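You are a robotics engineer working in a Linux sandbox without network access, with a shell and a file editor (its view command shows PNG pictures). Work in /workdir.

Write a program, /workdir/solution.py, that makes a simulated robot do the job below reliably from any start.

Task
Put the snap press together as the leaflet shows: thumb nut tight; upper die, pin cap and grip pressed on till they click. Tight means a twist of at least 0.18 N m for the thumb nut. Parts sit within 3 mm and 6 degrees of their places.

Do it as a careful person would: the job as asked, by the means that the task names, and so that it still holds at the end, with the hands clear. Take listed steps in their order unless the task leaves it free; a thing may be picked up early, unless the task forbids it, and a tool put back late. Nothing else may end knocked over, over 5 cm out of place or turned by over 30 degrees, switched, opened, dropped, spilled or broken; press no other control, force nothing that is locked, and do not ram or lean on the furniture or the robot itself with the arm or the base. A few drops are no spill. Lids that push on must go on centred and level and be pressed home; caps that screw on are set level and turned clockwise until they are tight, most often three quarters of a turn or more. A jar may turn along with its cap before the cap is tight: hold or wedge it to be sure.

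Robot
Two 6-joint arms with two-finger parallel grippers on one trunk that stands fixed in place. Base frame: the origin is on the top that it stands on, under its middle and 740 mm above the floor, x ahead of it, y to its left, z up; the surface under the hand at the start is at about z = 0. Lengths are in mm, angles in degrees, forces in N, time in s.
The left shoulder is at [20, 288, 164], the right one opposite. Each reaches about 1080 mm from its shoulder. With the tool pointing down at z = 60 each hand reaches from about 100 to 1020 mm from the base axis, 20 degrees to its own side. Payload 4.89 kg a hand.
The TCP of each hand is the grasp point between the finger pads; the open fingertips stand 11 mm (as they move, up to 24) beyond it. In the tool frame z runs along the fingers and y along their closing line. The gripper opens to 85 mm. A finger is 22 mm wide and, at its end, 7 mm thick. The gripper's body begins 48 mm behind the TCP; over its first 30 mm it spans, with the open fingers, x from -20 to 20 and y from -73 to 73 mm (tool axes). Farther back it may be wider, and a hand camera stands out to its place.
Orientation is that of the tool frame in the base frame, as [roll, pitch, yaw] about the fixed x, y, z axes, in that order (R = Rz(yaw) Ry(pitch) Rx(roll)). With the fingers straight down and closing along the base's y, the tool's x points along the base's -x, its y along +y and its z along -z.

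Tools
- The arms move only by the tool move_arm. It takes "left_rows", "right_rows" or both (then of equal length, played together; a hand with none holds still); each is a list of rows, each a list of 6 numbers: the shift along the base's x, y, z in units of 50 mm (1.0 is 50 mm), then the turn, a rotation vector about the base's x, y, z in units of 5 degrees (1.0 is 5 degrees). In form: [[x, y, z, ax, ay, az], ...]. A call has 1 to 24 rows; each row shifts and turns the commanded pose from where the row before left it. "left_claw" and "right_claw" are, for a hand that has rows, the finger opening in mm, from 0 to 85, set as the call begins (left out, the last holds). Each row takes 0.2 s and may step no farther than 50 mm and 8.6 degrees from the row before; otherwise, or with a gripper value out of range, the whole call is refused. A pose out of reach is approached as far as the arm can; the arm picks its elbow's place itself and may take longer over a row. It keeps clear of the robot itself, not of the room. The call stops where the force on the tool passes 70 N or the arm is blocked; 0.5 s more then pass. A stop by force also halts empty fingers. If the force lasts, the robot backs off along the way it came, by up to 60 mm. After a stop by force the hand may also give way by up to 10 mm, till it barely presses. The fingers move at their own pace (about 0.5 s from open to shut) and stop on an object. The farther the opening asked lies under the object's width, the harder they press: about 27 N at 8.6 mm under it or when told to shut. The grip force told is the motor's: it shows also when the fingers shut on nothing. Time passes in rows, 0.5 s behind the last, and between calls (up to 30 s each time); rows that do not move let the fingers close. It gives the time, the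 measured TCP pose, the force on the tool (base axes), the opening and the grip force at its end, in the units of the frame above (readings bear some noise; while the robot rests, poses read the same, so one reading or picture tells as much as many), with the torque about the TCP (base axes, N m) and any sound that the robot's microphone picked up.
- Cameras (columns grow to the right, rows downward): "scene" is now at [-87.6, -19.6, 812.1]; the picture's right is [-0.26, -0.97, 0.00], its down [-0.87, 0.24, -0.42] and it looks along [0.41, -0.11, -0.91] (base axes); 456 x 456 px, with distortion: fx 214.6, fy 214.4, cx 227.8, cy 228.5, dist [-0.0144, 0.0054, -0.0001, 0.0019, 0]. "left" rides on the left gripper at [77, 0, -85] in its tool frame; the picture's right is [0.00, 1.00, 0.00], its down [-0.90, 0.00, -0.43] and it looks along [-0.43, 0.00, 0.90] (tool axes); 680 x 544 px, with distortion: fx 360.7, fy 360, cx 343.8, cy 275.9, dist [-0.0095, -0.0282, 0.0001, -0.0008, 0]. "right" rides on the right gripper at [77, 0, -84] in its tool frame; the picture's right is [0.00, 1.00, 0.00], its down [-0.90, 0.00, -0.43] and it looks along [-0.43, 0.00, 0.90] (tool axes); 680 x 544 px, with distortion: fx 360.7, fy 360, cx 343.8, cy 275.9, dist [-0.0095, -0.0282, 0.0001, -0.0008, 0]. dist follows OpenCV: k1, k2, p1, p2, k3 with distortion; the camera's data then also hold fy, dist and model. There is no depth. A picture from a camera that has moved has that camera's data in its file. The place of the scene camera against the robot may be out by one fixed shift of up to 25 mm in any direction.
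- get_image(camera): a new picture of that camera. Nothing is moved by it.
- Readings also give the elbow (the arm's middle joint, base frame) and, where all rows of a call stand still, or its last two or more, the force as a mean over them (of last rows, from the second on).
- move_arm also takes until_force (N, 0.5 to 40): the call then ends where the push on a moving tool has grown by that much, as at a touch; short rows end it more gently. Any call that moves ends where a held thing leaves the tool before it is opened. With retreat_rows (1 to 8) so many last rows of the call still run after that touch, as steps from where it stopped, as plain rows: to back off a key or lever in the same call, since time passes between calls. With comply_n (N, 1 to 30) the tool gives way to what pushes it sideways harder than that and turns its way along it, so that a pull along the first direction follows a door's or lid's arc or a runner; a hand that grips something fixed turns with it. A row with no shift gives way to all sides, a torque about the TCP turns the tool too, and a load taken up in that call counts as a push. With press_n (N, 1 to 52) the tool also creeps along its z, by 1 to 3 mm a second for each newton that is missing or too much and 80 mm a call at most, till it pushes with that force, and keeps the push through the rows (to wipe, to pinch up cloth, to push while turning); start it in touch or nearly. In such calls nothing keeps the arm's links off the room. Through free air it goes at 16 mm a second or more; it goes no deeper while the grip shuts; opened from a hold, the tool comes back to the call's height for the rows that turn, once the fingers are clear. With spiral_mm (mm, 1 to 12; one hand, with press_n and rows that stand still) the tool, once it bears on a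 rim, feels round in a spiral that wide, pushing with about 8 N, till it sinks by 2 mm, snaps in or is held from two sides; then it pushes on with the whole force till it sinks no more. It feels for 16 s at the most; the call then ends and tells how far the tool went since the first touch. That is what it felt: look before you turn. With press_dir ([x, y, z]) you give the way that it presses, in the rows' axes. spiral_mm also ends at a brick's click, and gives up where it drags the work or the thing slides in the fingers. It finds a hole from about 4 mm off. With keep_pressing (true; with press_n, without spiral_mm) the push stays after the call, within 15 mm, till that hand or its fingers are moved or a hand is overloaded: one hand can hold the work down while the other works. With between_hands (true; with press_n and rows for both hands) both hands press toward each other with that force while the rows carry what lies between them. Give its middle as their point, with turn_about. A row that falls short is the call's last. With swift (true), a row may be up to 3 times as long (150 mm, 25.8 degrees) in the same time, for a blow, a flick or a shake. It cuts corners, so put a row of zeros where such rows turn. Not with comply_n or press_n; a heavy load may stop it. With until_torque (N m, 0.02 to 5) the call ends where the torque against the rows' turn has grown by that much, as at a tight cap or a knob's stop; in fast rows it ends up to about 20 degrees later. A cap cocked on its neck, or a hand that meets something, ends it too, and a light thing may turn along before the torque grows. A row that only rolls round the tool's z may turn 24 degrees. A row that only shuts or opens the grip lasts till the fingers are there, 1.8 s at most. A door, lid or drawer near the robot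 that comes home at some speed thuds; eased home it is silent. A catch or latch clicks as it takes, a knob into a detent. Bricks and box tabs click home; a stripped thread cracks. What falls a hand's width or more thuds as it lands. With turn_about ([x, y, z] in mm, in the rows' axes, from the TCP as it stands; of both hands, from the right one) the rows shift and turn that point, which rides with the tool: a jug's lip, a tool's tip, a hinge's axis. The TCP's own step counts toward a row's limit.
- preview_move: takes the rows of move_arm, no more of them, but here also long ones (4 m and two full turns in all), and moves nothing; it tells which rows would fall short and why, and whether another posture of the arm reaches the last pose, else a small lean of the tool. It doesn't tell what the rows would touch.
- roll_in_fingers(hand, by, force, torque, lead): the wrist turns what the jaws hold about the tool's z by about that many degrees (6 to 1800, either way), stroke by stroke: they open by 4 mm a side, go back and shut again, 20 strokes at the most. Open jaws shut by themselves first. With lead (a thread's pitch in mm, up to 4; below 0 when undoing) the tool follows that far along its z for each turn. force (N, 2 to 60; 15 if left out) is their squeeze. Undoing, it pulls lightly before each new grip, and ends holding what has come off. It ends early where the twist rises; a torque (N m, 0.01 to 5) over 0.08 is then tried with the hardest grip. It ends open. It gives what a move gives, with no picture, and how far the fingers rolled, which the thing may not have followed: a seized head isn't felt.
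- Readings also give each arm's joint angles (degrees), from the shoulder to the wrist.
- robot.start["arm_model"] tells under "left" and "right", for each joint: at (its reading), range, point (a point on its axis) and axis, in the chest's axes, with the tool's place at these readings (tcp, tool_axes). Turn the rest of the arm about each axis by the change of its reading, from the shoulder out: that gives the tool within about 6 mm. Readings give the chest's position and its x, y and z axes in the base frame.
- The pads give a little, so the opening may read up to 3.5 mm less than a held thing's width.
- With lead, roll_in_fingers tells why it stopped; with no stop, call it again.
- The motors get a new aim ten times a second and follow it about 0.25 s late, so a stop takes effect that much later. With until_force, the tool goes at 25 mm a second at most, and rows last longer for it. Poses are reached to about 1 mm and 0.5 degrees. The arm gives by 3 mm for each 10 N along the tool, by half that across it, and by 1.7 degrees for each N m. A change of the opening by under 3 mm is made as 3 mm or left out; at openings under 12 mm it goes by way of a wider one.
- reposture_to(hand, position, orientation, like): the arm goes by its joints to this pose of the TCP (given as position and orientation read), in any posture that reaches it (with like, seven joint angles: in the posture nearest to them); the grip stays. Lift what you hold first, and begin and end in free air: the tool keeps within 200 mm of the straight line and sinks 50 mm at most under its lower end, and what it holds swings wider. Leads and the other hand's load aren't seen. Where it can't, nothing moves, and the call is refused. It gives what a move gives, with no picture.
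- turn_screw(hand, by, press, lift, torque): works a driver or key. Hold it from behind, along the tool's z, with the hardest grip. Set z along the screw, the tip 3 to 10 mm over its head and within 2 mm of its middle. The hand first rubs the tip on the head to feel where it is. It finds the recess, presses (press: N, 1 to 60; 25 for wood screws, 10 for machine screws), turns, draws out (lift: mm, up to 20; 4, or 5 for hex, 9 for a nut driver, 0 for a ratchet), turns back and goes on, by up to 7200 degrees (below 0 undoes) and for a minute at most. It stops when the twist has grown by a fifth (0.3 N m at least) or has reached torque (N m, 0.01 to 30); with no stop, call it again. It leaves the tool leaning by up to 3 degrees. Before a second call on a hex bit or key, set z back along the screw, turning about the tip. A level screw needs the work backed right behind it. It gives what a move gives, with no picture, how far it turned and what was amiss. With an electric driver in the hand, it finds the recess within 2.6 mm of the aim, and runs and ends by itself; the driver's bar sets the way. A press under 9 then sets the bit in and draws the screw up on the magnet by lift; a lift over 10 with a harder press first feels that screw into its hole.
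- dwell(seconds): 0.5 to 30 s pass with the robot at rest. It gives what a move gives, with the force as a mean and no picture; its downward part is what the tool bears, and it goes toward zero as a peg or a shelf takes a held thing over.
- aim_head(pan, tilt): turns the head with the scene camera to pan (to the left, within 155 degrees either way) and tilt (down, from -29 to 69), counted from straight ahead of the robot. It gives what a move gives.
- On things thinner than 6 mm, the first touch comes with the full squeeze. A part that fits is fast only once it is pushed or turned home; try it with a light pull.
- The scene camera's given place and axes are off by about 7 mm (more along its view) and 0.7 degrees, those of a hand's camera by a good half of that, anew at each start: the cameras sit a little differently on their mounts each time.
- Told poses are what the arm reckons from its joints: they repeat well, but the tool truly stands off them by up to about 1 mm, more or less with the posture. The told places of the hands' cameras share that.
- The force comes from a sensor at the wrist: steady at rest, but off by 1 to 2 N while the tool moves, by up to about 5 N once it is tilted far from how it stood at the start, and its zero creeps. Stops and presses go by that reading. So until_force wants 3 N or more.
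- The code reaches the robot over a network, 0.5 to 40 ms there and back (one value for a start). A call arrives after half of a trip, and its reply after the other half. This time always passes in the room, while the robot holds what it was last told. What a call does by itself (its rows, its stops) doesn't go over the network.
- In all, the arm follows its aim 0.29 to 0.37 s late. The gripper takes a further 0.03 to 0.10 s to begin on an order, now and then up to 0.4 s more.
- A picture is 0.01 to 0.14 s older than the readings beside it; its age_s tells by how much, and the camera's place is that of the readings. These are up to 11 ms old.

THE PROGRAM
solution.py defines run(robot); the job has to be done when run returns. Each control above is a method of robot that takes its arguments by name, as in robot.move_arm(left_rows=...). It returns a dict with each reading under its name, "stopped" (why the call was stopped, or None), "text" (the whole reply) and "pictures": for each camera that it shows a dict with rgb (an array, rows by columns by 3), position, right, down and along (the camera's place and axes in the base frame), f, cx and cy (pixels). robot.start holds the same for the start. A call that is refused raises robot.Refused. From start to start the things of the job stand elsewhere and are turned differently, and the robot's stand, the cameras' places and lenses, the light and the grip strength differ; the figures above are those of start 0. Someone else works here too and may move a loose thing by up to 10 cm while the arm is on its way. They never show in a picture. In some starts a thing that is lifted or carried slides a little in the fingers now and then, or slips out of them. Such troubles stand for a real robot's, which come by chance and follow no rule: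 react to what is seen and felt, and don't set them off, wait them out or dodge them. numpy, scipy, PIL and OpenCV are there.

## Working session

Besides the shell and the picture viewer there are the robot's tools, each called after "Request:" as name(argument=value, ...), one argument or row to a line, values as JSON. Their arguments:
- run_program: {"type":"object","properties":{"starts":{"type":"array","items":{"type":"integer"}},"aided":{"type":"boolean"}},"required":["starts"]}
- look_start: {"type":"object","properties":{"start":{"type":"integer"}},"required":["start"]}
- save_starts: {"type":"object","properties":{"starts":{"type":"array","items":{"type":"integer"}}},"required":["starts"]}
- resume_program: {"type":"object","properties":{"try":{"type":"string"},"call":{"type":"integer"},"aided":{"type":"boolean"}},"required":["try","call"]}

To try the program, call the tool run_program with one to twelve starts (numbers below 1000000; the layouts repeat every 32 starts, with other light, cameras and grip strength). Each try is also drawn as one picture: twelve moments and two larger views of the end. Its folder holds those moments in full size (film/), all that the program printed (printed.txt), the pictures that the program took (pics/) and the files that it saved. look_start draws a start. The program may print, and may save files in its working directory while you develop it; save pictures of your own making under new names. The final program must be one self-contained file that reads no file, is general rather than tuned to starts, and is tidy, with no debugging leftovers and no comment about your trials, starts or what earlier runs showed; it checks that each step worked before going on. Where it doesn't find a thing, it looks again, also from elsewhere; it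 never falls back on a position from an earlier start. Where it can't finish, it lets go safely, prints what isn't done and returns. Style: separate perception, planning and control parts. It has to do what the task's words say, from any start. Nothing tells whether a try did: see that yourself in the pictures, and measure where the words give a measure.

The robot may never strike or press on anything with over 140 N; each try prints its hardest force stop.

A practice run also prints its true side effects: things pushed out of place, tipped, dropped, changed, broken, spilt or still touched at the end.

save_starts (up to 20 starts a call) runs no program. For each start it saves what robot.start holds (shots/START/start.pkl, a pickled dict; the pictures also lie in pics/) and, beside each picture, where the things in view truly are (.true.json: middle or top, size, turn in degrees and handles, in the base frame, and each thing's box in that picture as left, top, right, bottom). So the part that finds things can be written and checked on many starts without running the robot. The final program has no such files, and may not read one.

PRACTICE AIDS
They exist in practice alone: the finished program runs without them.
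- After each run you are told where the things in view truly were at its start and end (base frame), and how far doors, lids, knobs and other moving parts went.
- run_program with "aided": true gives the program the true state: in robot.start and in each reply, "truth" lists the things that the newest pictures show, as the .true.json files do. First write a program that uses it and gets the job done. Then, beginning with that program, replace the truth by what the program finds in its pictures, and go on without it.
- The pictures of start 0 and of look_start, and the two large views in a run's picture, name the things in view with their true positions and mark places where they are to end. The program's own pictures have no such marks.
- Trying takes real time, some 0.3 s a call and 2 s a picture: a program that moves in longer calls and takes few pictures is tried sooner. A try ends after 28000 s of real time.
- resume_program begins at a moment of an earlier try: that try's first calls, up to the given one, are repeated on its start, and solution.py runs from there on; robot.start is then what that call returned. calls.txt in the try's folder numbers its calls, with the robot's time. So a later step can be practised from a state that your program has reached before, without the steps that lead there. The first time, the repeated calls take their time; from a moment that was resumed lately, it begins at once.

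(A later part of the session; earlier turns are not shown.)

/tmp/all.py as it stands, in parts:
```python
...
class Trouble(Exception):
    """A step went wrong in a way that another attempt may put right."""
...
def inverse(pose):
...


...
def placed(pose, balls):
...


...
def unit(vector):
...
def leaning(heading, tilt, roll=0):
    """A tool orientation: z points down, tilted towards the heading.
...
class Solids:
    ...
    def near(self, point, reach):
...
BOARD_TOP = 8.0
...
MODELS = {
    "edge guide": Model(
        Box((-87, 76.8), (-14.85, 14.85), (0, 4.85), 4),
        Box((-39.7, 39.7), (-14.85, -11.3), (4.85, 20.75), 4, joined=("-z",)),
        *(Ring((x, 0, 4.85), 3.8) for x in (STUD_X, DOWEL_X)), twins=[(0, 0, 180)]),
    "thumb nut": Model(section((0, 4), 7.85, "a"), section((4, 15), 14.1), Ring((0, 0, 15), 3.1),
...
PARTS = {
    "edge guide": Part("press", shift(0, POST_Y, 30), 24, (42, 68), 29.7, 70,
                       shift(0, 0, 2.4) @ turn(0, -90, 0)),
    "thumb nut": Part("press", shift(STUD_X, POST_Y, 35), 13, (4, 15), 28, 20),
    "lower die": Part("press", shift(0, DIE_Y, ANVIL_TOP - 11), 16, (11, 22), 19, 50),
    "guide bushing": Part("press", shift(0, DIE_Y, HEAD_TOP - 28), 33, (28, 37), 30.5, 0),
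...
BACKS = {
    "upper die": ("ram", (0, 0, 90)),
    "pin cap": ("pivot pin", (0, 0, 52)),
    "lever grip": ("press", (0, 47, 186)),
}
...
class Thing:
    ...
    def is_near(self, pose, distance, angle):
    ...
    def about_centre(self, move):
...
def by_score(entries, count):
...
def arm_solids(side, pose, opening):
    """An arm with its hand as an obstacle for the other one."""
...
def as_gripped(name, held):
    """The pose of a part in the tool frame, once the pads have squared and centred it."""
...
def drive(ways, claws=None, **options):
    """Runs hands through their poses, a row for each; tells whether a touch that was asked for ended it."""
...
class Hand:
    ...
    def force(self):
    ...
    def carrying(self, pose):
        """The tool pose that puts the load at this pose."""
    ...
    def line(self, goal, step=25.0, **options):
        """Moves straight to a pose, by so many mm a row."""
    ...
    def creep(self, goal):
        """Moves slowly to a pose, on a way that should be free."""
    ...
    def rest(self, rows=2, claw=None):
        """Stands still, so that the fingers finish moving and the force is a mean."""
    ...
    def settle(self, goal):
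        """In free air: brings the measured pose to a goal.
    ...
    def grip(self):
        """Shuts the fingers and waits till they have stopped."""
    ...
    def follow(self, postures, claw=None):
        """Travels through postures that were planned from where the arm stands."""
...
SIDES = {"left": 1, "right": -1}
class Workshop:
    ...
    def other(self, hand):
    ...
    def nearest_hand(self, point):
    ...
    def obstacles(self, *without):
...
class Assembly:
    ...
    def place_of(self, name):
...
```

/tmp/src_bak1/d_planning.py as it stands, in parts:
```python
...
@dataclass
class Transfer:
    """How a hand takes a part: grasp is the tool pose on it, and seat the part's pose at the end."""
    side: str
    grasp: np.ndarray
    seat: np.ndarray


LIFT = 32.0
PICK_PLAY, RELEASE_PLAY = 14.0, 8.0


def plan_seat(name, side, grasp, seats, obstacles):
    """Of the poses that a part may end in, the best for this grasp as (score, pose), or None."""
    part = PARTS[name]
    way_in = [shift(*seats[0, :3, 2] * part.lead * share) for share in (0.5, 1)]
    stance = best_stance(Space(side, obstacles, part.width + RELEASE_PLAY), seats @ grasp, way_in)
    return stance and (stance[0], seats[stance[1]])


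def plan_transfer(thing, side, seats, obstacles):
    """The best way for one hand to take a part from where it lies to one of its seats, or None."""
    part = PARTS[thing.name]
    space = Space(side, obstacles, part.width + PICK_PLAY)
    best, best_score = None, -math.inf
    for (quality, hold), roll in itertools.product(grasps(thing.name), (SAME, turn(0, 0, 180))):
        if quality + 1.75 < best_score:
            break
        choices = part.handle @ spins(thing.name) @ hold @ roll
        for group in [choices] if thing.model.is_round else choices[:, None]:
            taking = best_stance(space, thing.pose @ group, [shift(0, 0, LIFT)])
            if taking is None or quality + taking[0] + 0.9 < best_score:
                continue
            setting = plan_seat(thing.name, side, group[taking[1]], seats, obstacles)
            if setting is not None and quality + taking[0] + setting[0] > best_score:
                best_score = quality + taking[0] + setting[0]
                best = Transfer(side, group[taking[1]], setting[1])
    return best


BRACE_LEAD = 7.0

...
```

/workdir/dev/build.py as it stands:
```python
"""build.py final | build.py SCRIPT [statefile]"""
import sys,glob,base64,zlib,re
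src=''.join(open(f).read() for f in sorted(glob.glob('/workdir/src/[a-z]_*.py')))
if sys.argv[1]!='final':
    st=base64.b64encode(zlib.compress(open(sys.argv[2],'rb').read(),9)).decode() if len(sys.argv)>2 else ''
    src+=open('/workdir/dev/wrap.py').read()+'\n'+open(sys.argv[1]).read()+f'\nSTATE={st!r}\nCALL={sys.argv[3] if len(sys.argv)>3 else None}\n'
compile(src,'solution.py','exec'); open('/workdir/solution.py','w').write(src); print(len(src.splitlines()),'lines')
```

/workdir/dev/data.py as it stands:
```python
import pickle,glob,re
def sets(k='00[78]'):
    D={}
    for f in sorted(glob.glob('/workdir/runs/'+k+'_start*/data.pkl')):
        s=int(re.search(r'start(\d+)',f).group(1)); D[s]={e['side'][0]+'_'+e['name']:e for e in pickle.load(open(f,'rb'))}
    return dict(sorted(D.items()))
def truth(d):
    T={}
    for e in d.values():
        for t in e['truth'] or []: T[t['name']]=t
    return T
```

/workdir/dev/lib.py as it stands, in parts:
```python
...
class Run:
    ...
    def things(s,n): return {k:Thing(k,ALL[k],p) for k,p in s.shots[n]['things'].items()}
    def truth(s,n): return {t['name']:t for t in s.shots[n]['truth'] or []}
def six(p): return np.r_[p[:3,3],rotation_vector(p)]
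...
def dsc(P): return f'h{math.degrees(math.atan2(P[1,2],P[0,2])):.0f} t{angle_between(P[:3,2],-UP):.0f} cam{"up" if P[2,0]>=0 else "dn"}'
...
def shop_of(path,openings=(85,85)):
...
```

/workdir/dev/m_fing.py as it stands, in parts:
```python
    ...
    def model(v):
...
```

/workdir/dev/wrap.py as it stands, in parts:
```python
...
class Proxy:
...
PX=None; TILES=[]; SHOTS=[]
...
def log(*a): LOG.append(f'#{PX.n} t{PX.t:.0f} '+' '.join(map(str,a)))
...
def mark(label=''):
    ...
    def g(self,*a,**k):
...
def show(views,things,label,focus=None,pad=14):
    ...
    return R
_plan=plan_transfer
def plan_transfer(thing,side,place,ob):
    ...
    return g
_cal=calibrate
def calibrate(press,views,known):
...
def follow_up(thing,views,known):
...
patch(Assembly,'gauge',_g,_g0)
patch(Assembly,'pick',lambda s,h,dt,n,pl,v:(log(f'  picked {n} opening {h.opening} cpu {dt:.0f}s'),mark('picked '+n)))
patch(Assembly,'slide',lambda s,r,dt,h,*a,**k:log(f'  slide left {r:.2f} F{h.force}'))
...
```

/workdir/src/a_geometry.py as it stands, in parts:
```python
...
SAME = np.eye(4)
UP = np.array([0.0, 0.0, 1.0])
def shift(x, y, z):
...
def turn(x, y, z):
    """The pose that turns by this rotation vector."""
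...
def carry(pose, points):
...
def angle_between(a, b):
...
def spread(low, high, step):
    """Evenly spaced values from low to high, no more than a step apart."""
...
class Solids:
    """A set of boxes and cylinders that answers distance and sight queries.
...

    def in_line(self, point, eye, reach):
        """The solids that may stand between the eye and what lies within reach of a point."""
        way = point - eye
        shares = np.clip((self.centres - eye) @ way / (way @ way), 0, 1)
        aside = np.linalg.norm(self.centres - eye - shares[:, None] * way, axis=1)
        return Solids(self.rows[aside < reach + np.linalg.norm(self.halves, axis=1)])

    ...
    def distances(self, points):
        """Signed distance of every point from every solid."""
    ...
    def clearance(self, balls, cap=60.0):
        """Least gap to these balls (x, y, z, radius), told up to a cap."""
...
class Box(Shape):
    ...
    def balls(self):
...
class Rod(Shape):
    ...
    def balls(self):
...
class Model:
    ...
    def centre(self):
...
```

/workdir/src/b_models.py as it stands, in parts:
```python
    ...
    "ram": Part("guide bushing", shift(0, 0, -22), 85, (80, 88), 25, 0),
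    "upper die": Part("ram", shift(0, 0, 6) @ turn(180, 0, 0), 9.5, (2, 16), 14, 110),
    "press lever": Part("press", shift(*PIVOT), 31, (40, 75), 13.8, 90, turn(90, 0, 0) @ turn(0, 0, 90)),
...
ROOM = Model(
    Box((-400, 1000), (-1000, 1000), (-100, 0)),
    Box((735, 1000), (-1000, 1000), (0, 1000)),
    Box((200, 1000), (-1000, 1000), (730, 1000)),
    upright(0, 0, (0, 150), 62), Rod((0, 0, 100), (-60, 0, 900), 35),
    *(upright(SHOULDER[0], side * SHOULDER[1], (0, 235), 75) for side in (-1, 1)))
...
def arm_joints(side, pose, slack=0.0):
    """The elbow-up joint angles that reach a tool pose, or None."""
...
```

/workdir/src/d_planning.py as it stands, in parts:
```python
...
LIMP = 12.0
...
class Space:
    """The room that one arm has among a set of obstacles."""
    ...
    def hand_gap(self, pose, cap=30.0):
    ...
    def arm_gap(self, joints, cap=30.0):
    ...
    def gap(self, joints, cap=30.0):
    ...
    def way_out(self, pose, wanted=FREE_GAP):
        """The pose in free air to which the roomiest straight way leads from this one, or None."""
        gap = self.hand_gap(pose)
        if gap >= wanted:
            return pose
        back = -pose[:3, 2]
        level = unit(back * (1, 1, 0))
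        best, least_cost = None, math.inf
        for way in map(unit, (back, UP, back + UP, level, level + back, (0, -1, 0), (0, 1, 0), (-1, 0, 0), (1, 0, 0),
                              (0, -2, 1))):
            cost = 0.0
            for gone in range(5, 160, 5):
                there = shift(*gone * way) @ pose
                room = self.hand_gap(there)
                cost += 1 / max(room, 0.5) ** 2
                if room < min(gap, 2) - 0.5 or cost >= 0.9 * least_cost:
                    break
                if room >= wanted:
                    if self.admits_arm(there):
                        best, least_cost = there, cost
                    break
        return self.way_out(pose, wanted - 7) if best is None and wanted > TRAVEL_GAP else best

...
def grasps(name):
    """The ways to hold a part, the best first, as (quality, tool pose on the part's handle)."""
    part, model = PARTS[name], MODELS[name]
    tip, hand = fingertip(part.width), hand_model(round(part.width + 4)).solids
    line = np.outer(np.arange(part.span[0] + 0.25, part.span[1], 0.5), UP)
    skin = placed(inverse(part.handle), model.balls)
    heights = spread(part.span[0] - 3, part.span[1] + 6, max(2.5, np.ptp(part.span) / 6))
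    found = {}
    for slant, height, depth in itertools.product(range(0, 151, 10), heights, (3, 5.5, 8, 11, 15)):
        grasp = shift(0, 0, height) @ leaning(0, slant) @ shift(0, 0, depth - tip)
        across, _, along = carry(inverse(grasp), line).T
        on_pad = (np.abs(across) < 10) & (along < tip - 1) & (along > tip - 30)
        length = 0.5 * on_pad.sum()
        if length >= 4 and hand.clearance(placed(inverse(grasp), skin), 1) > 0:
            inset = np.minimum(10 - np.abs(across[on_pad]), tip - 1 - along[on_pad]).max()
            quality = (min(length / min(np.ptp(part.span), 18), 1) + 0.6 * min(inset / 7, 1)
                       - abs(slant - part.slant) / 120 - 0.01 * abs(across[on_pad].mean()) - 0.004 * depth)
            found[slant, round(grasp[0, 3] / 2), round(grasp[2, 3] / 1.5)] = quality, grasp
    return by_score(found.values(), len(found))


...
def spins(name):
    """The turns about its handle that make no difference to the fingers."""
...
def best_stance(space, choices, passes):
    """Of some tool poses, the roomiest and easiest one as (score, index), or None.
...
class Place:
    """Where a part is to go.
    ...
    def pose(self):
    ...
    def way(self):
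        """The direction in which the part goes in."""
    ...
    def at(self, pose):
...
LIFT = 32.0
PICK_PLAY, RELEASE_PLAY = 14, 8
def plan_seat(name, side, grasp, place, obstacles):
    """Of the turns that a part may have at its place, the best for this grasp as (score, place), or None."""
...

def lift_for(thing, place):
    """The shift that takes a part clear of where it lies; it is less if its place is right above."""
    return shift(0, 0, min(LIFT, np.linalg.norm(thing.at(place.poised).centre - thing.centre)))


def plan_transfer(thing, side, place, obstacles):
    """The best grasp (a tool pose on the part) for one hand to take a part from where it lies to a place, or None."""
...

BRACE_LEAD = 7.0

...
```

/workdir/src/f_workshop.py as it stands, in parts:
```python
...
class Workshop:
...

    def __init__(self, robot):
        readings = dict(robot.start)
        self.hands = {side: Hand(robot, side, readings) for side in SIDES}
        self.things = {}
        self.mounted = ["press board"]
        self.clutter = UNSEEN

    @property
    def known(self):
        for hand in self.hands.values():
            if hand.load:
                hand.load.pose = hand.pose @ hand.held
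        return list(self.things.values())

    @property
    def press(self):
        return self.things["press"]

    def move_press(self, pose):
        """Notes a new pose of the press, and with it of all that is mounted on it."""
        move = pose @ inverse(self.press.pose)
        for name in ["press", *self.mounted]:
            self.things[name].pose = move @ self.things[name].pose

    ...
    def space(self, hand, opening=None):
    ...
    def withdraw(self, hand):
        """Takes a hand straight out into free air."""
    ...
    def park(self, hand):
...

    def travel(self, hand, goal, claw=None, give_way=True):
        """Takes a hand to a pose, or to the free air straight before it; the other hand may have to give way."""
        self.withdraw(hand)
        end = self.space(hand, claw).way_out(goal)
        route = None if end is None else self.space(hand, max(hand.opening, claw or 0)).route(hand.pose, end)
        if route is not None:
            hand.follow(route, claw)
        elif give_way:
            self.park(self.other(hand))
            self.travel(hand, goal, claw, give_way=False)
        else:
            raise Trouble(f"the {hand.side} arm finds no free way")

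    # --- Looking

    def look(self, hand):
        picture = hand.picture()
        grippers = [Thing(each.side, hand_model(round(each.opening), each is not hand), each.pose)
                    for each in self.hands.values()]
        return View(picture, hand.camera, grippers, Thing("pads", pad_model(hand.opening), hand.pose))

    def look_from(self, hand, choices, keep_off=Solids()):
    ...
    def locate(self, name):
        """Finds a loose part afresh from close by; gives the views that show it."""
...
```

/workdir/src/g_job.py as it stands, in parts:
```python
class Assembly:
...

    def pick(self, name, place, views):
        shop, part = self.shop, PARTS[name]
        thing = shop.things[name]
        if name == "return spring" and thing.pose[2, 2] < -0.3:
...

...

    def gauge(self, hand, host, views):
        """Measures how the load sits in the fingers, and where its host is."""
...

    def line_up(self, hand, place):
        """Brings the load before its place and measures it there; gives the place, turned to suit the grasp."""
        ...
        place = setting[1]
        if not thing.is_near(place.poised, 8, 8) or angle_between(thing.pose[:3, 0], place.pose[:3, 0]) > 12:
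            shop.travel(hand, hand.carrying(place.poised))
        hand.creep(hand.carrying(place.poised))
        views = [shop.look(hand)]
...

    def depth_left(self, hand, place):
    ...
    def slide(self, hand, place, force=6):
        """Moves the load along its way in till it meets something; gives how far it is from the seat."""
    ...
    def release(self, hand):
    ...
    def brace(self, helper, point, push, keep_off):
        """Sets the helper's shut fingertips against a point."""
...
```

```bash
cd /workdir && python3 - <<'E'
p='src/a_geometry.py'; s=open(p).read()
s=s.replace('''    def in_line(self''','''    def above(self, height):
        return Solids(self.rows[self.centres[:, 2] + (np.abs(self.axes[:, 2]) * self.halves).sum(1) > height])

    def in_line(self''')
open(p,'w').write(s)

p='src/d_planning.py'; s=open(p).read()
s=s.replace('''    heights = spread(part.span[0] - 3, part.span[1] + 6, max(2.5, np.ptp(part.span) / 6))
''','''    heights = spread(part.span[0] - 3, part.span[1] + 6, max(1.3 if name == "upper die" else 2.5, np.ptp(part.span) / 6))
''')
s=s.replace("heights, (3, 5.5, 8, 11, 15))","heights, (-3.5, -2, 0, 3, 5.5, 8, 11, 15))")
s=s.replace("found[slant, round(grasp[0, 3] / 2), round(grasp[2, 3] / 1.5)]","found[slant, round(grasp[0, 3]), round(grasp[2, 3])]")
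s=s.replace('''BRACE_LEAD = ''','''def stopovers(thing, boards, obstacles):
    """Places on the boards where a part can be laid down to be taken anew, the roomiest first."""
    tall = obstacles.above(BOARD_TOP + 2)
    spots = [(tall.distances(carry(board.pose, [spot])).min(), board, spot) for board in boards
             for spot in itertools.product(range(-60, 61, 15), range(-45, 46, 15), [BOARD_TOP])]
    spots = [(room - np.linalg.norm(board.centre - thing.centre) / 10, board, spot) for room, board, spot in spots]
    lying = thing.at(turn(0, 90, 0) if thing.model.is_round else SAME)
    foot = np.append(lying.centre[:2], lying.balls[:, 2].min())
    for (_, board, spot), yaw in itertools.product(by_score(spots, 1), (0, 90, 270, 45, 315, 135, 225, 180)):
        place = Place(board, shift(*spot) @ turn(0, 0, yaw) @ shift(*-foot) @ lying.pose, 8 * UP)
        if tall.clearance(thing.at(place.pose).balls) > 8:
            yield place


BRACE_LEAD = ''')
open(p,'w').write(s)
E
cat > /tmp/t20.py <<'E'
exec(open('/workdir/dev/lib.py').read())
job,shop=shop_of('/workdir/runs/025_start5/state429.pkl')
place=job.place_of
def tr(t,pl,sides=SIDES):
  for side in sides:
    t0=time.time(); ob=shop.obstacles(t); g=plan_transfer(t,side,pl,ob)
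    if g is None: print(t.name,side,None,time.time()-t0); continue
    q=plan_seat(t.name,side,g,pl,ob)[1]; S=Space(side,ob,PARTS[t.name].width,8)
    tip=carry(g,(0,0,24))
    print(t.name,side,'tip r,h',round(np.hypot(*tip[:2]),1),round(tip[2],1),'slant',round(angle_between(g[:3,2],-UP)),dsc(t.pose@g),dsc(q.pose@g),[round(float(S.hand_gap(x@g)),1) for x in (t.pose,q.pose,q.poised)],round(time.time()-t0,1))
t=shop.things['upper die']; print(len(grasps(t.name))); home=t.pose
tr(t,place(t.name))
for pl in list(stopovers(t,[shop.things['small board'],shop.things['lever board']],shop.obstacles(t)))[:4]:
    print(six(pl.pose)); t.pose=home; tr(t,pl,['left']); t.pose=pl.pose; tr(t,place(t.name))
E
OMP_NUM_THREADS=1 python3 /tmp/t20.py
```

```text
951
upper die left None 6.901895523071289
upper die right None 7.428269386291504
[257.19 262.91  14.95  -2.27  89.98   2.27]
upper die left None 4.048832416534424
upper die left None 2.3963940143585205
upper die right None 4.76416277885437
[265.58 255.33  14.95 -71.41  67.89  71.41]
upper die left None 4.147637844085693
upper die left None 4.245895624160767
upper die right None 2.9414851665496826
[264.77 271.31  14.95  67.14  70.63 -67.14]
upper die left None 4.466885805130005
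upper die left None 2.9184467792510986
upper die right None 2.057163953781128
[259.81 257.38  14.95 -37.42  84.24  37.42]
upper die left None 2.341710329055786
upper die left tip r,h 2.7 15.2 slant 130 h48 t40 camdn h140 t50 camup [2.8, 1.6, 1.7] 3.9
upper die right None 4.0331268310546875
```

```bash
cd /workdir && sed -i 's/9.5, (2, 16), 14, 110)/8.5, (0, 14), 14, 130)/' src/b_models.py && sed -i 's/foot = np.append(lying.centre\[:2\], lying.balls\[:, 2\].min())/foot = np.append(lying.centre[:2], lying.balls[:, 2].min() - 2)/' src/d_planning.py && OMP_NUM_THREADS=1 python3 /tmp/t20.py
cat > /tmp/t21.py <<'E'
exec(open('/workdir/dev/lib.py').read())
job,shop=shop_of('/workdir/runs/025_start5/state429.pkl')
t=shop.things['upper die']; ob=shop.obstacles(t); c=job.place_of(t.name).pose[:3,3]
def who(S,P):
    B=placed(P,S.balls); best=None
    for n,s in [(k,x.solids) for k,x in shop.things.items() if x is not t]+[('room',ROOM.solids),('clutter',shop.clutter)]:
        d=(s.distances(B[:,:3])-B[:,3]).min(0); k=d.argmin()
        if best is None or d[k]<best[0]: best=(round(float(d[k]),1),n,S.balls[k,:3].round())
    return best
for side in SIDES:
 S=Space(side,ob,14,8)
 for roll in (0,180):
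  for head in range(-30,211,20):
    P=shift(*c[:2],70.5)@leaning(head,50,roll)@shift(0,0,-24); P=shift(*(-2.7*unit(P[:3,2]*(1,1,0))))@P
    j=arm_joints(side,P)
    if j is not None: print(side,roll,head,round(S.arm_gap(j)),j.round(),who(S,P),who(S,shift(0,0,-8.5)@P))
E
OMP_NUM_THREADS=1 python3 /tmp/t21.py
```

```text
951
upper die left None 5.919887065887451
upper die right None 6.832961559295654
[257.19 262.91  16.95  -2.27  89.98   2.27]
upper die left None 6.423470735549927
upper die left None 3.781602144241333
upper die right tip r,h 2.7 15.5 slant 130 h15 t41 camdn h140 t50 camup [1.8, 1.6, 2.2] 6.5
[265.58 255.33  16.95 -71.41  67.89  71.41]
upper die left None 4.941845655441284
upper die left tip r,h 2.7 15.5 slant 130 h81 t41 camdn h140 t50 camup [1.8, 1.6, 2.2] 4.8
upper die right None 4.492320775985718
[264.77 271.31  16.95  67.14  70.63 -67.14]
upper die left None 4.753449440002441
upper die left None 4.736279010772705
upper die right None 5.271730184555054
[259.81 257.38  16.95 -37.42  84.24  37.42]
upper die left tip r,h 1.3 7.0 slant 140 h163 t40 camup h48 t50 camdn [2.2, 2.0, 10.0] 2.8
upper die left tip r,h 2.7 15.5 slant 130 h48 t40 camdn h140 t50 camup [4.8, 1.6, 2.2] 3.8
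upper die right None 5.281018018722534
left 0 -30 30 [  50.   24.  146.  218.  106. -166.] (-10.5, 'press', array([  7., -36., -27.])) (-9.6, 'press', array([  7., -36., -27.]))
left 0 -10 28 [  60.   24.  138.  199.  126. -142.] (1.6, 'ram', array([11., -7., 12.])) (2.1, 'lower die', array([-11.,   7.,  24.]))
left 0 10 18 [  65.   23.  129.  169.  138. -113.] (1.6, 'ram', array([11., -7., 12.])) (2.1, 'lower die', array([-11.,   7.,  24.]))
left 0 30 23 [ 66.  23. 117. 133. 140. -81.] (1.6, 'ram', array([11., -7., 12.])) (2.2, 'lower die', array([-11.,   7.,  24.]))
left 0 50 4 [ 64.  28. 103. 105. 135. -56.] (1.6, 'ram', array([11., -7., 12.])) (2.2, 'lower die', array([-11.,  -7.,  24.]))
left 0 70 18 [ 60.  33.  91.  86. 126. -37.] (1.6, 'ram', array([11., -7., 12.])) (2.1, 'lower die', array([-11.,  -7.,  24.]))
left 0 90 30 [ 56.  38.  81.  74. 116. -24.] (1.6, 'ram', array([11., -7., 12.])) (2.1, 'lower die', array([-11.,  -7.,  24.]))
left 0 110 30 [ 50.  40.  76.  68. 105. -13.] (1.6, 'ram', array([11., -7., 12.])) (2.2, 'lower die', array([-7., -7., 24.]))
left 0 130 30 [44. 41. 75. 65. 94. -4.] (1.6, 'ram', array([11.,  7., 12.])) (2.2, 'lower die', array([-7., -7., 24.]))
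left 0 150 30 [38. 39. 78. 67. 84.  5.] (1.6, 'ram', array([11.,  7., 12.])) (2.2, 'lower die', array([-7., -7., 24.]))
left 0 170 15 [33. 35. 86. 73. 73. 15.] (1.6, 'ram', array([11.,  7., 12.])) (2.3, 'lower die', array([-7., -7., 24.]))
left 0 190 30 [27. 29. 96. 81. 63. 26.] (1.6, 'ram', array([11.,  7., 12.])) (2.4, 'lower die', array([-7., -7., 24.]))
left 0 210 30 [ 22.  22. 109.  94.  53.  39.] (-9.9, 'press', array([  7.,  36., -27.])) (-9.6, 'press', array([  7.,  36., -27.]))
left 180 -30 30 [ 50.  24. 146. 218. 106.  14.] (-10.5, 'press', array([ -7.,  36., -27.])) (-9.6, 'press', array([ -7.,  36., -27.]))
left 180 -10 28 [ 60.  24. 138. 199. 126.  38.] (1.6, 'ram', array([-11.,   7.,  12.])) (2.1, 'lower die', array([11., -7., 24.]))
left 180 10 18 [ 65.  23. 129. 169. 138.  67.] (1.6, 'ram', array([-11.,   7.,  12.])) (2.1, 'lower die', array([11., -7., 24.]))
left 180 30 29 [ 66.  23. 117. 133. 140.  99.] (1.6, 'ram', array([-11.,   7.,  12.])) (2.2, 'lower die', array([11., -7., 24.]))
left 180 50 30 [ 64.  28. 103. 105. 135. 124.] (1.6, 'ram', array([-11.,   7.,  12.])) (2.2, 'lower die', array([11.,  7., 24.]))
left 180 70 30 [ 60.  33.  91.  86. 126. 143.] (1.6, 'ram', array([-11.,   7.,  12.])) (2.1, 'lower die', array([11.,  7., 24.]))
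left 180 90 30 [ 56.  38.  81.  74. 116. 156.] (1.6, 'ram', array([-11.,   7.,  12.])) (2.1, 'lower die', array([11.,  7., 24.]))
left 180 110 30 [ 50.  40.  76.  68. 105. 167.] (1.6, 'ram', array([-11.,   7.,  12.])) (2.2, 'lower die', array([ 7.,  7., 24.]))
left 180 170 15 [  33.   35.   86.   73.   73. -165.] (-3.6, 'clutter', array([  99.,   16., -106.])) (-3.6, 'clutter', array([  99.,   16., -106.]))
left 180 190 30 [  27.   29.   96.   81.   63. -154.] (1.6, 'ram', array([-11.,  -7.,  12.])) (2.4, 'lower die', array([ 7.,  7., 24.]))
left 180 210 30 [  22.   22.  109.   94.   53. -141.] (-9.9, 'press', array([ -7., -36., -27.])) (-9.6, 'press', array([ -7., -36., -27.]))
right 0 -30 24 [ 65.  22. 118. 135. 140. -82.] (-10.5, 'press', array([  7., -36., -27.])) (-9.6, 'press', array([  7., -36., -27.]))
right 0 -10 20 [  64.   22.  130.  170.  138. -113.] (1.6, 'ram', array([11., -7., 12.])) (2.1, 'lower die', array([-11.,   7.,  24.]))
right 0 10 30 [  60.   23.  140.  201.  126. -143.] (1.6, 'ram', array([11., -7., 12.])) (2.1, 'lower die', array([-11.,   7.,  24.]))
right 0 30 30 [  49.   23.  148.  219.  105. -167.] (1.6, 'ram', array([11., -7., 12.])) (2.2, 'lower die', array([-11.,   7.,  24.]))
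right 0 50 30 [ 34.  22. 153. 224.  78. 170.] (1.6, 'ram', array([11., -7., 12.])) (2.2, 'lower die', array([-11.,  -7.,  24.]))
right 0 70 30 [ 21.  18. 154. 210.  55. 144.] (1.6, 'ram', array([11., -7., 12.])) (2.1, 'lower die', array([-11.,  -7.,  24.]))
right 0 90 30 [ 15.  11. 149. 176.  42. 112.] (1.6, 'ram', array([11., -7., 12.])) (2.1, 'lower die', array([-11.,  -7.,  24.]))
right 0 110 30 [ 14.  10. 137. 139.  40.  80.] (1.6, 'ram', array([11., -7., 12.])) (2.2, 'lower die', array([-7., -7., 24.]))
right 0 130 30 [ 16.  14. 123. 112.  45.  56.] (1.6, 'ram', array([11.,  7., 12.])) (2.2, 'lower die', array([-7., -7., 24.]))
right 0 150 30 [ 21.  21. 110.  94.  54.  38.] (1.6, 'ram', array([11.,  7., 12.])) (2.2, 'lower die', array([-7., -7., 24.]))
right 0 170 15 [26. 28. 97. 82. 63. 25.] (1.6, 'ram', array([11.,  7., 12.])) (2.3, 'lower die', array([-7., -7., 24.]))
right 0 190 30 [32. 34. 87. 73. 74. 14.] (1.6, 'ram', array([11.,  7., 12.])) (2.4, 'lower die', array([-7., -7., 24.]))
right 0 210 30 [38. 38. 80. 68. 84.  5.] (-9.9, 'press', array([  7.,  36., -27.])) (-9.6, 'press', array([  7.,  36., -27.]))
right 180 -30 28 [ 65.  22. 118. 135. 140.  98.] (-10.5, 'press', array([ -7.,  36., -27.])) (-9.6, 'press', array([ -7.,  36., -27.]))
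right 180 -10 20 [ 64.  22. 130. 170. 138.  67.] (1.6, 'ram', array([-11.,   7.,  12.])) (2.1, 'lower die', array([11., -7., 24.]))
right 180 10 30 [ 60.  23. 140. 201. 126.  37.] (1.6, 'ram', array([-11.,   7.,  12.])) (2.1, 'lower die', array([11., -7., 24.]))
right 180 30 30 [ 49.  23. 148. 219. 105.  13.] (1.6, 'ram', array([-11.,   7.,  12.])) (2.2, 'lower die', array([11., -7., 24.]))
right 180 50 30 [ 34.  22. 153. 224.  78. -10.] (1.6, 'ram', array([-11.,   7.,  12.])) (2.2, 'lower die', array([11.,  7., 24.]))
right 180 70 30 [ 21.  18. 154. 210.  55. -36.] (1.6, 'ram', array([-11.,   7.,  12.])) (2.1, 'lower die', array([11.,  7., 24.]))
right 180 90 30 [ 15.  11. 149. 176.  42. -68.] (1.6, 'ram', array([-11.,   7.,  12.])) (2.1, 'lower die', array([11.,  7., 24.]))
right 180 110 30 [  14.   10.  137.  139.   40. -100.] (1.6, 'ram', array([-11.,   7.,  12.])) (2.2, 'lower die', array([ 7.,  7., 24.]))
right 180 130 30 [  16.   14.  123.  112.   45. -124.] (1.6, 'ram', array([-11.,  -7.,  12.])) (2.2, 'lower die', array([ 7.,  7., 24.]))
right 180 150 30 [  21.   21.  110.   94.   54. -142.] (-0.1, 'clutter', array([  99.,  -16., -106.])) (-0.1, 'clutter', array([  99.,  -16., -106.]))
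right 180 170 15 [  26.   28.   97.   82.   63. -155.] (-3.6, 'clutter', array([  99.,   16., -106.])) (-3.6, 'clutter', array([  99.,   16., -106.]))
right 180 190 30 [  32.   34.   87.   73.   74. -166.] (1.6, 'ram', array([-11.,  -7.,  12.])) (2.4, 'lower die', array([ 7.,  7., 24.]))
```

```bash
cd /workdir && python3 - <<'E'
p='src/d_planning.py'; s=open(p).read()
a=s.index('def lift_for('); b=s.index('BRACE_LEAD = ')
s=s[:a]+'''class Transfer:
    """The ways in which one hand can bring a part to a place."""

    def __init__(self, name, side, place, obstacles):
        part = PARTS[name]
        self.space = Space(side, obstacles, part.width, PICK_PLAY)
        turned = [(quality, part.handle @ spins(name) @ hold @ roll)
                  for quality, hold in grasps(name) for roll in (SAME, turn(0, 0, 180))]
        self.options = turned if MODELS[name].is_round else [
            (quality, grasp[None]) for quality, choices in turned for grasp in choices]
        self.setting = functools.cache(lambda k: plan_seat(name, side, self.options[k][1][0], place, obstacles))

    def grasp_at(self, pose):
        """The best grasp (a tool pose on the part) if the part lies at this pose, or None."""
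        best, best_score = None, -math.inf
        for k, (quality, choices) in enumerate(self.options):
            if quality + 1.75 < best_score:
                break
            setting = self.setting(k)
            if setting is not None and quality + setting[0] + 0.9 > best_score:
                taking = best_stance(self.space, pose @ choices, [shift(0, 0, LIFT)])
                if taking is not None and quality + setting[0] + taking[0] > best_score:
                    best, best_score = choices[taking[1]], quality + setting[0] + taking[0]
        return best


def stopovers(thing, boards, obstacles):
    """Places on the boards where there is room to lay a part down, the best first."""
    tall = obstacles.above(BOARD_TOP + 2)
    lying = thing.at(turn(0, 90, 0) if thing.model.is_round else SAME)
    foot = np.append(lying.centre[:2], lying.balls[:, 2].min() - 1.5)
    for board, left in itertools.product(sorted(boards, key=lambda board: np.linalg.norm(board.centre - thing.centre)),
                                         (0, -60)):
        spots = np.array(list(itertools.product(range(-70, 71, 10), range(left, left + 61, 10), [BOARD_TOP])))
        spot = spots[tall.distances(carry(board.pose, spots)).min(0).argmax()]
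        for yaw in (90, 45, 135, 270, 315, 225, 0, 180):
            place = Place(board, shift(*spot) @ turn(0, 0, yaw) @ shift(*-foot) @ lying.pose, 8 * UP)
            if tall.clearance(thing.at(place.pose).balls) > 8:
                yield place


def plan_move(thing, sides, place, boards, obstacles):
    """The side, grasp and goal for the next move of a part, or None.

    The goal is the place asked for or, if no grasp serves both for taking and
    for setting the part, a stopover from which one does.
    """
    onward = [Transfer(thing.name, side, place, obstacles) for side in sides]
    for side, transfer in zip(sides, onward):
        if (grasp := transfer.grasp_at(thing.pose)) is not None:
            return side, grasp, place
    useful = (stopover for stopover in stopovers(thing, boards, obstacles)
              if any(transfer.grasp_at(stopover.pose) is not None for transfer in onward))
    for stopover in itertools.islice(useful, 10):
        for side in sides:
            if (grasp := Transfer(thing.name, side, stopover, obstacles).grasp_at(thing.pose)) is not None:
                return side, grasp, stopover
    return None


'''+s[b:]
open(p,'w').write(s)
E
cat > /tmp/t20.py <<'E'
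exec(open('/workdir/dev/lib.py').read())
job,shop=shop_of('/workdir/runs/025_start5/state429.pkl')
def mv(t,pl):
    t0=time.time(); ob=shop.obstacles(t); near=shop.nearest_hand(t.centre)
    r=plan_move(t,[near.side,shop.other(near).side],pl,[shop.things['small board'],shop.things['lever board']],ob)
    if r is None: print(t.name,None,time.time()-t0); return
    side,g,goal=r
    q=plan_seat(t.name,side,g,goal,ob)[1]; S=Space(side,ob,PARTS[t.name].width,8)
    tip=carry(g,(0,0,24))
    print(t.name,side,goal.host.name,six(q.pose),'tip r,h',round(np.hypot(*tip[:2]),1),round(tip[2],1),'slant',round(angle_between(g[:3,2],-UP)),dsc(t.pose@g),dsc(q.pose@g),[round(float(S.hand_gap(x@g)),1) for x in (t.pose,q.pose,q.poised)],round(time.time()-t0,1))
    t.pose=q.pose
    if goal is not pl: t.pose=shift(0,0,-1.5)@t.pose; mv(t,pl)
for n in ['upper die','press lever','pivot pin','pin cap','lever grip']: mv(shop.things[n],job.place_of(n))
E
OMP_NUM_THREADS=1 python3 /tmp/t20.py
```

```text
upper die left small board [ 249.83  256.88   16.45  -95.47  -64.27 -111.69] tip r,h 1.3 7.0 slant 140 h163 t40 camup h48 t50 camdn [2.2, 1.5, 9.5] 35.5
upper die left ram [330.45  -5.01  85.9  177.08 -31.28   0.29] tip r,h 2.7 15.5 slant 130 h48 t40 camdn h140 t50 camup [2.8, 1.6, 2.2] 11.9
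press lever right press [330.12  59.69 180.67   0.02  -0.03  -0.04] tip r,h 53.5 -8.0 slant 0 h1 t0 camup h29 t0 camdn [12.2, 2.7, 26.9] 0.4
pivot pin right press [356.72  59.67 180.68 -31.32 -86.02  31.25] tip r,h 7.0 53.5 slant 60 h142 t60 camup h-0 t30 camdn [22.9, 2.1, 30.0] 2.1
pin cap right pivot pin [347.22  59.68 180.68   0.05  89.97  -0.01] tip r,h 7.2 7.5 slant 40 h130 t37 camdn h172 t51 camup [1.2, 2.3, 9.3] 4.4
lever grip right press lever [330.04 -53.47 184.43  43.07  61.41 -96.42] tip r,h 5.7 41.0 slant 100 h-124 t18 camup h-107 t36 camup [1.2, 6.5, 30.0] 9.8
```

```bash
cd /workdir && python3 - <<'E'
p='src/g_job.py'; s=open(p).read()
a=s.index('    def pick('); b=s.index('    def gauge(')
s=s[:a]+'''    def pick(self, hand, thing, grasp, views):
        shop, width = self.shop, PARTS[thing.name].width
        shop.travel(hand, thing.pose @ grasp, width + PICK_PLAY)
        for _ in range(2):
            views.append(shop.look(hand))
            if not follow_up(thing, views, shop.known):
                raise Trouble(f"the {thing.name} has been moved")
            hand.creep(thing.pose @ grasp)
            hand.settle(thing.pose @ grasp)
        hand.grip()
        if abs(hand.opening - width) > 3.5:
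            hand.rest(1, claw=width + PICK_PLAY)
            raise Trouble(f"the fingers missed the {thing.name}")
        hand.load, hand.held = thing, as_gripped(thing.name, inverse(hand.pose) @ thing.pose)
        hand.line(shift(0, 0, LIFT) @ hand.pose, 8)

    def lay_down(self, hand, stopovers):
        """Puts the load down at the first of these places that suits the way it is held."""
        shop, thing = self.shop, hand.load
        settings = (plan_seat(thing.name, hand.side, inverse(hand.held), stopover, shop.obstacles(thing))
                    for stopover in stopovers)
        for _, stopover in filter(None, settings):
            shop.travel(hand, hand.carrying(stopover.poised))
            self.slide(hand, stopover, 4)
            self.release(hand)
            return
        raise Trouble(f"there is no room to lay the {thing.name} down")

    def fetch(self, name, place):
        """Gives a hand that holds a part in a way that suits a place."""
        shop = self.shop
        for _ in range(4):
            for hand in shop.hands.values():
                if hand.load and plan_seat(name, hand.side, inverse(hand.held), place, shop.obstacles(hand.load)):
                    return hand
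                if hand.load:
                    self.lay_down(hand, stopovers(hand.load, shop.boards, shop.obstacles(hand.load)))
            views, thing = shop.locate(name), shop.things[name]
            if name == "return spring" and thing.pose[2, 2] < -0.3:
                thing.pose = thing.about_centre(turn(180, 0, 0)).pose
            near = shop.nearest_hand(thing.centre)
            move = plan_move(thing, (near.side, shop.other(near).side), place, shop.boards, shop.obstacles(thing))
            if move is None:
                break
            side, grasp, goal = move
            self.pick(shop.hands[side], thing, grasp, views)
            if goal is place:
                return shop.hands[side]
            self.lay_down(shop.hands[side], [goal])
        raise Trouble(f"there is no way to take the {name}")

'''+s[b:]
s=s.replace('''        if not thing.is_near(place.poised, 8, 8) or angle_between(thing.pose[:3, 0], place.pose[:3, 0]) > 12:
            shop.travel(hand, hand.carrying(place.poised))
''','''        shop.travel(hand, hand.carrying(place.poised))
''')
open(p,'w').write(s)
p='src/f_workshop.py'; s=open(p).read()
s=s.replace('''    def move_press(''','''    @property
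    def boards(self):
        return [self.things[name] for name in ("small board", "lever board") if name in self.things]

    def move_press(''')
open(p,'w').write(s)
p='dev/wrap.py'; s=open(p).read()
a=s.index('_plan=plan_transfer'); b=s.index('_cal=calibrate')
s=s[:a]+'''_plan=plan_move
def plan_move(thing,sides,place,boards,ob):
    t0=time.process_time(); r=_plan(thing,sides,place,boards,ob)
    if r is None: log(f'  plan none {time.process_time()-t0:.0f}s')
    else:
        side,g,goal=r; tip=carry(inverse(PARTS[thing.name].handle)@g,(0,0,24))
        log(f'  plan {side} to {goal.host.name} tip r{np.hypot(*tip[:2]):.1f} h{tip[2]:.1f} pick {dsc(thing.pose@g)} {time.process_time()-t0:.0f}s')
    return r
'''+s[b:]
s=s.replace("lambda s,h,dt,n,pl,v:(log(f'  picked {n} opening {h.opening} cpu {dt:.0f}s'),mark('picked '+n))","lambda s,r,dt,h,t,g,v:(log(f'  picked {t.name} opening {h.opening} cpu {dt:.0f}s'),mark('picked '+t.name))")
open(p,'w').write(s)
E
cat > dev/s/s8.py <<'E'
def script(job,shop):
    pl=job.place_of('upper die'); h=job.fetch('upper die',pl); pl=job.line_up(h,pl); mark('lined')
    o=shop.other(h); n,pt=BACKS['upper die']
    job.brace(o,carry(shop.things[n].pose,pt),-pl.way,arm_solids(h.side,h.carrying(pl.pose),h.opening+8)); mark('braced '+dsc(o.pose))
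    PX.verbose=1
    stay=o.pose
    for k in range(18):
        y=(o.pose-stay)[:3,3]@pl.way
        drive({h:[shift(*1.0*pl.way)@h.aim]*3,o:[shift(*-((k>6)*0.5+y)*pl.way)@o.aim]*3})
        log('left',round(job.depth_left(h,pl),2),'yield',round(y,2),'clicks',h.clicks)
        if h.clicks or -h.force@pl.way>32: break
    log(PX.last.get('heard')); mark('pushed')
    v=shop.look(h); show([v],[h.load,shop.things['ram']],'after',pad=40)
    log(PX.truth['upper die'],PX.truth['ram'])
E
python3 dev/build.py dev/s/s8.py runs/025_start5/state429.pkl
```

```text
2169 lines
```

Request:
resume_program(
  try="025_start5",
  call=429,
  aided=true,
)

```text
start 5: the program ran to its end; ended at 888 s after 42 calls; force stops 0; side effects: sp ram is still touched; sp punch is still touched; picture: runs/028_start5/film.png
truly, at the start (base frame, mm): lower die middle [388.0, 224.0, 31.0], turned 93.0 degrees; edge guide middle [357.0, -256.0, 29.0], turned 2.0 degrees; guide bushing middle [257.0, 258.0, 27.0], turned 147.0 degrees; return spring middle [301.0, 205.0, 21.0], turned 13.0 degrees; ram middle [383.0, 314.0, 53.0], turned 93.0 degrees; press lever middle [431.0, -233.0, 40.0], turned -88.0 degrees; pivot pin middle [275.0, -183.0, 34.0], turned 92.0 degrees; thumb nut middle [216.0, 399.0, 8.0], turned 38.0 degrees; upper die middle [268.0, 218.0, 16.0], turned 93.0 degrees; pin cap middle [313.0, -258.0, 15.0], turned 156.0 degrees; lever grip middle [316.0, -399.0, 12.0], turned 115.0 degrees; press leaflet middle [585.0, -240.0, 133.0], turned -90.0 degrees; small neck band middle [500.0, 347.0, 2.0], its own corners [[465.0, 268.0, 1.0], [531.0, 267.0, 1.0], [534.0, 268.0, 2.0], [468.0, 268.0, 3.0]], 56% lying open; lever board middle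 [357.0, -251.0, 15.0], turned -88.0 degrees; press frame middle [330.0, 30.0, 98.0], turned -90.0 degrees; small parts board middle [325.0, 266.0, 15.0], turned -87.0 degrees
truly, at the end (base frame, mm): lower die middle [330.0, -5.0, 44.0], turned 50.0 degrees; edge guide middle [325.0, 36.0, 41.0], turned -90.0 degrees; guide bushing middle [330.0, -5.0, 121.0], turned 111.0 degrees; return spring middle [328.0, -3.0, 148.0], turned -17.0 degrees; ram middle [329.0, -4.0, 126.0], turned 49.0 degrees; pivot pin middle [275.0, -183.0, 34.0], turned 93.0 degrees; thumb nut middle [260.0, 35.0, 42.0], turned -142.0 degrees; upper die middle [331.0, -6.0, 182.0], turned 60.0 degrees; pin cap middle [315.0, -257.0, 15.0], turned 157.0 degrees; lever grip middle [316.0, -399.0, 12.0], turned 115.0 degrees; press frame middle [330.0, 30.0, 98.0], turned -90.0 degrees; lever board middle [358.0, -249.0, 15.0], turned -87.0 degrees; press leaflet middle [585.0, -240.0, 133.0], turned -90.0 degrees; small parts board middle [326.0, 266.0, 15.0], turned -87.0 degrees; small neck band middle [500.0, 347.0, 2.0], its own corners [[465.0, 268.0, 1.0], [531.0, 267.0, 1.0], [534.0, 268.0, 2.0], [468.0, 268.0, 3.0]], 56% lying open
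Trouble('the left hand touched something on its way')
```

```bash
cd /workdir && cut -c1-260 runs/028*/log.txt
```

```text
#436 t790   search 0.78 upper die c[268.42 218.28  15.63] ax[-0.  0. -1.] err[ 0.42  0.28 -0.37] tilt 180 1s
#436 t790   plan left to small board tip r1.3 h7.0 pick h170 t40 camup 29s
#439 t824   follow 0.73 d[-0.25 -0.38 -0.17] upper die c[268.17 217.9   15.46] ax[-0.  0. -1.] err[ 0.17 -0.1  -0.54] tilt 180
#442 t827   follow 0.81 d[ 0.22 -0.04 -0.31] upper die c[268.39 217.85  15.16] ax[-0.  0. -1.] err[ 0.39 -0.15 -0.84] tilt 180
#445 t831   picked upper die opening 13.2 cpu 0s
#445 t831 == state picked upper die
#447 t838    [move_arm] {'until_force': 4} l:p[242.2 248.7  32.5] F[ 0.5  3.2 -1.3] T[-0.17 -0.15 -0.23] o13.2 g43.4 stop=stopped in row 11 (left hand): ASKED 
#447 t838   slide left -0.69 F[ 0.5  3.2 -1.3]
#455 t849   search 0.71 upper die c[255.99 263.24  14.29] ax[0.68 0.74 0.  ] err[-0.01  1.24 -0.71] tilt 90 1s
#455 t849   plan left to ram tip r2.7 h15.5 pick h47 t40 camdn 10s
#458 t866   follow 0.53 d[0.21 0.   0.26] upper die c[256.2  263.25  14.56] ax[ 0.67  0.74 -0.  ] err[ 0.2   1.25 -0.44] tilt 90
#464 t873   follow 0.62 d[ 0.13  0.15 -0.06] upper die c[256.33 263.39  14.49] ax[ 0.67  0.74 -0.  ] err[ 0.33  1.39 -0.51] tilt 90
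#469 t879   picked upper die opening 13.7 cpu 1s
#469 t879 == state picked upper die
#471 t888    [move_arm] {'until_force': 8} l:p[347.3 -18.9 188.3] F[ 1.4  1.  -0.1] T[-0.25  0.04  0.41] o13.7 g44.0 stop=stopped in row 8 (left hand): ASKED 
#471 t888 Traceback (most recent call last):
  File "solution.py", line 2149, in run
    try: script(JOB,JOB.shop)
         ~~~~~~^^^^^^^^^^^^^^
  File "solution.py", line 2154, in script
    pl=job.place_of('upper die'); h=job.fetch('upper die',pl); pl=job.line_up(h,pl); mark('lined')
                                                                  ~~~~~~~~~~~^^^^^^
  File "solution.py", line 1906, in line_up
    hand.creep(hand.carrying(place.poised))
    ~~~~~~~~~~^^^^^^^^^^^^^^^^^^^^^^^^^^^^^
  File "solution.py", line 1542, in creep
    raise Trouble(f"the {self.side} hand touched something on its way")
<run_path>.Trouble: the left hand touched something on its way

#471 t888 end
```

```bash
cd /workdir && python3 - <<'E'
p='src/d_planning.py'; s=open(p).read()
s=s.replace("if room < min(gap, 2) - 0.5 or","if room < np.clip(gap, -2, 2) - 0.5 or")
open(p,'w').write(s)
p='src/f_workshop.py'; s=open(p).read()
a=s.index('    def travel('); b=s.index('    # --- Looking')
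s=s[:a]+'''    def travel(self, hand, goal, claw=None, give_way=True):
        """Takes a hand to a pose, or to the free air straight before it; the other hand may have to give way."""
        self.withdraw(hand)
        other, route = self.other(hand), None
        beside = Space(hand.side, arm_solids(other.side, other.pose, other.opening), claw or hand.opening)
        end = self.space(hand, claw).way_out(goal)
        if end is not None and beside.gap(arm_joints(hand.side, goal, LIMP)) > 8:
            route = self.space(hand, max(hand.opening, claw or 0)).route(hand.pose, end)
        if route is not None:
            hand.follow(route, claw)
        elif give_way:
            self.park(other)
            self.travel(hand, goal, claw, give_way=False)
        else:
            raise Trouble(f"the {hand.side} arm finds no free way")

'''+s[b:]
s=s.replace("claw or hand.opening)\n        end","hand.opening if claw is None else claw)\n        end")
s=s.replace('''        other, route = self.other(hand), None
        beside = Space(hand.side, arm_solids(other.side, other.pose, other.opening), hand.opening if claw is None else claw)
        end = self.space(hand, claw).way_out(goal)
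        if end is not None and beside.gap(arm_joints(hand.side, goal, LIMP)) > 8:
            route = self.space(hand, max(hand.opening, claw or 0)).route(hand.pose, end)
''','''        other, opening, route = self.other(hand), hand.opening if claw is None else claw, None
        beside = Space(hand.side, arm_solids(other.side, other.pose, other.opening), opening)
        end, joints = self.space(hand, opening).way_out(goal), arm_joints(hand.side, goal, LIMP)
        if end is not None and joints is not None and beside.gap(joints) > 4:
            route = self.space(hand, max(hand.opening, opening)).route(hand.pose, end)
''')
open(p,'w').write(s)
E
python3 dev/build.py dev/s/s8.py runs/028_start5/state469.pkl
```

```text
2172 lines
```

Request:
resume_program(
  try="028_start5",
  call=469,
  aided=true,
)

```text
start 5: the program ran to its end; ended at 947 s after 37 calls; force stops 0; side effects: sp ram is still touched; sp punch is still touched; picture: runs/029_start5/film.png
truly, at the start (base frame, mm): lower die middle [388.0, 224.0, 31.0], turned 93.0 degrees; edge guide middle [357.0, -256.0, 29.0], turned 2.0 degrees; guide bushing middle [257.0, 258.0, 27.0], turned 147.0 degrees; return spring middle [301.0, 205.0, 21.0], turned 13.0 degrees; ram middle [383.0, 314.0, 53.0], turned 93.0 degrees; press lever middle [431.0, -233.0, 40.0], turned -88.0 degrees; pivot pin middle [275.0, -183.0, 34.0], turned 92.0 degrees; thumb nut middle [216.0, 399.0, 8.0], turned 38.0 degrees; upper die middle [268.0, 218.0, 16.0], turned 93.0 degrees; pin cap middle [313.0, -258.0, 15.0], turned 156.0 degrees; lever grip middle [316.0, -399.0, 12.0], turned 115.0 degrees; press leaflet middle [585.0, -240.0, 133.0], turned -90.0 degrees; small neck band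 middle [500.0, 347.0, 2.0], its own corners [[465.0, 268.0, 1.0], [531.0, 267.0, 1.0], [534.0, 268.0, 2.0], [468.0, 268.0, 3.0]], 56% lying open; lever board middle [357.0, -251.0, 15.0], turned -88.0 degrees; press frame middle [330.0, 30.0, 98.0], turned -90.0 degrees; small parts board middle [325.0, 266.0, 15.0], turned -87.0 degrees
truly, at the end (base frame, mm): lower die middle [330.0, -5.0, 44.0], turned 50.0 degrees; edge guide middle [325.0, 36.0, 41.0], turned -90.0 degrees; guide bushing middle [330.0, -5.0, 121.0], turned 112.0 degrees; return spring middle [330.0, -4.0, 147.0], turned -16.0 degrees; ram middle [330.0, -4.0, 125.0], turned 50.0 degrees; press lever middle [432.0, -231.0, 40.0], turned -88.0 degrees; thumb nut middle [260.0, 35.0, 42.0], turned -142.0 degrees; upper die middle [322.0, 479.0, 348.0], turned 96.0 degrees; pin cap middle [315.0, -257.0, 15.0], turned 157.0 degrees; press frame middle [330.0, 30.0, 98.0], turned -90.0 degrees; lever board middle [358.0, -249.0, 15.0], turned -87.0 degrees; small parts board middle [326.0, 266.0, 15.0], turned -87.0 degrees; grey cardigan middle [295.0, 559.0, 28.0], its own corners (two of the hem, then the upper outer ends) [[303.0, 633.0, 3.0], [365.0, 480.0, 3.0], [294.0, 504.0, 5.0], [238.0, 561.0, 2.0]], the middle of its top edge [353.0, 586.0, 2.0], 16% lying open; press leaflet middle [585.0, -240.0, 133.0], turned -90.0 degrees; small neck band middle [500.0, 347.0, 2.0], its own corners [[465.0, 268.0, 1.0], [531.0, 267.0, 1.0], [534.0, 268.0, 2.0], [468.0, 268.0, 3.0]], 56% lying open
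```

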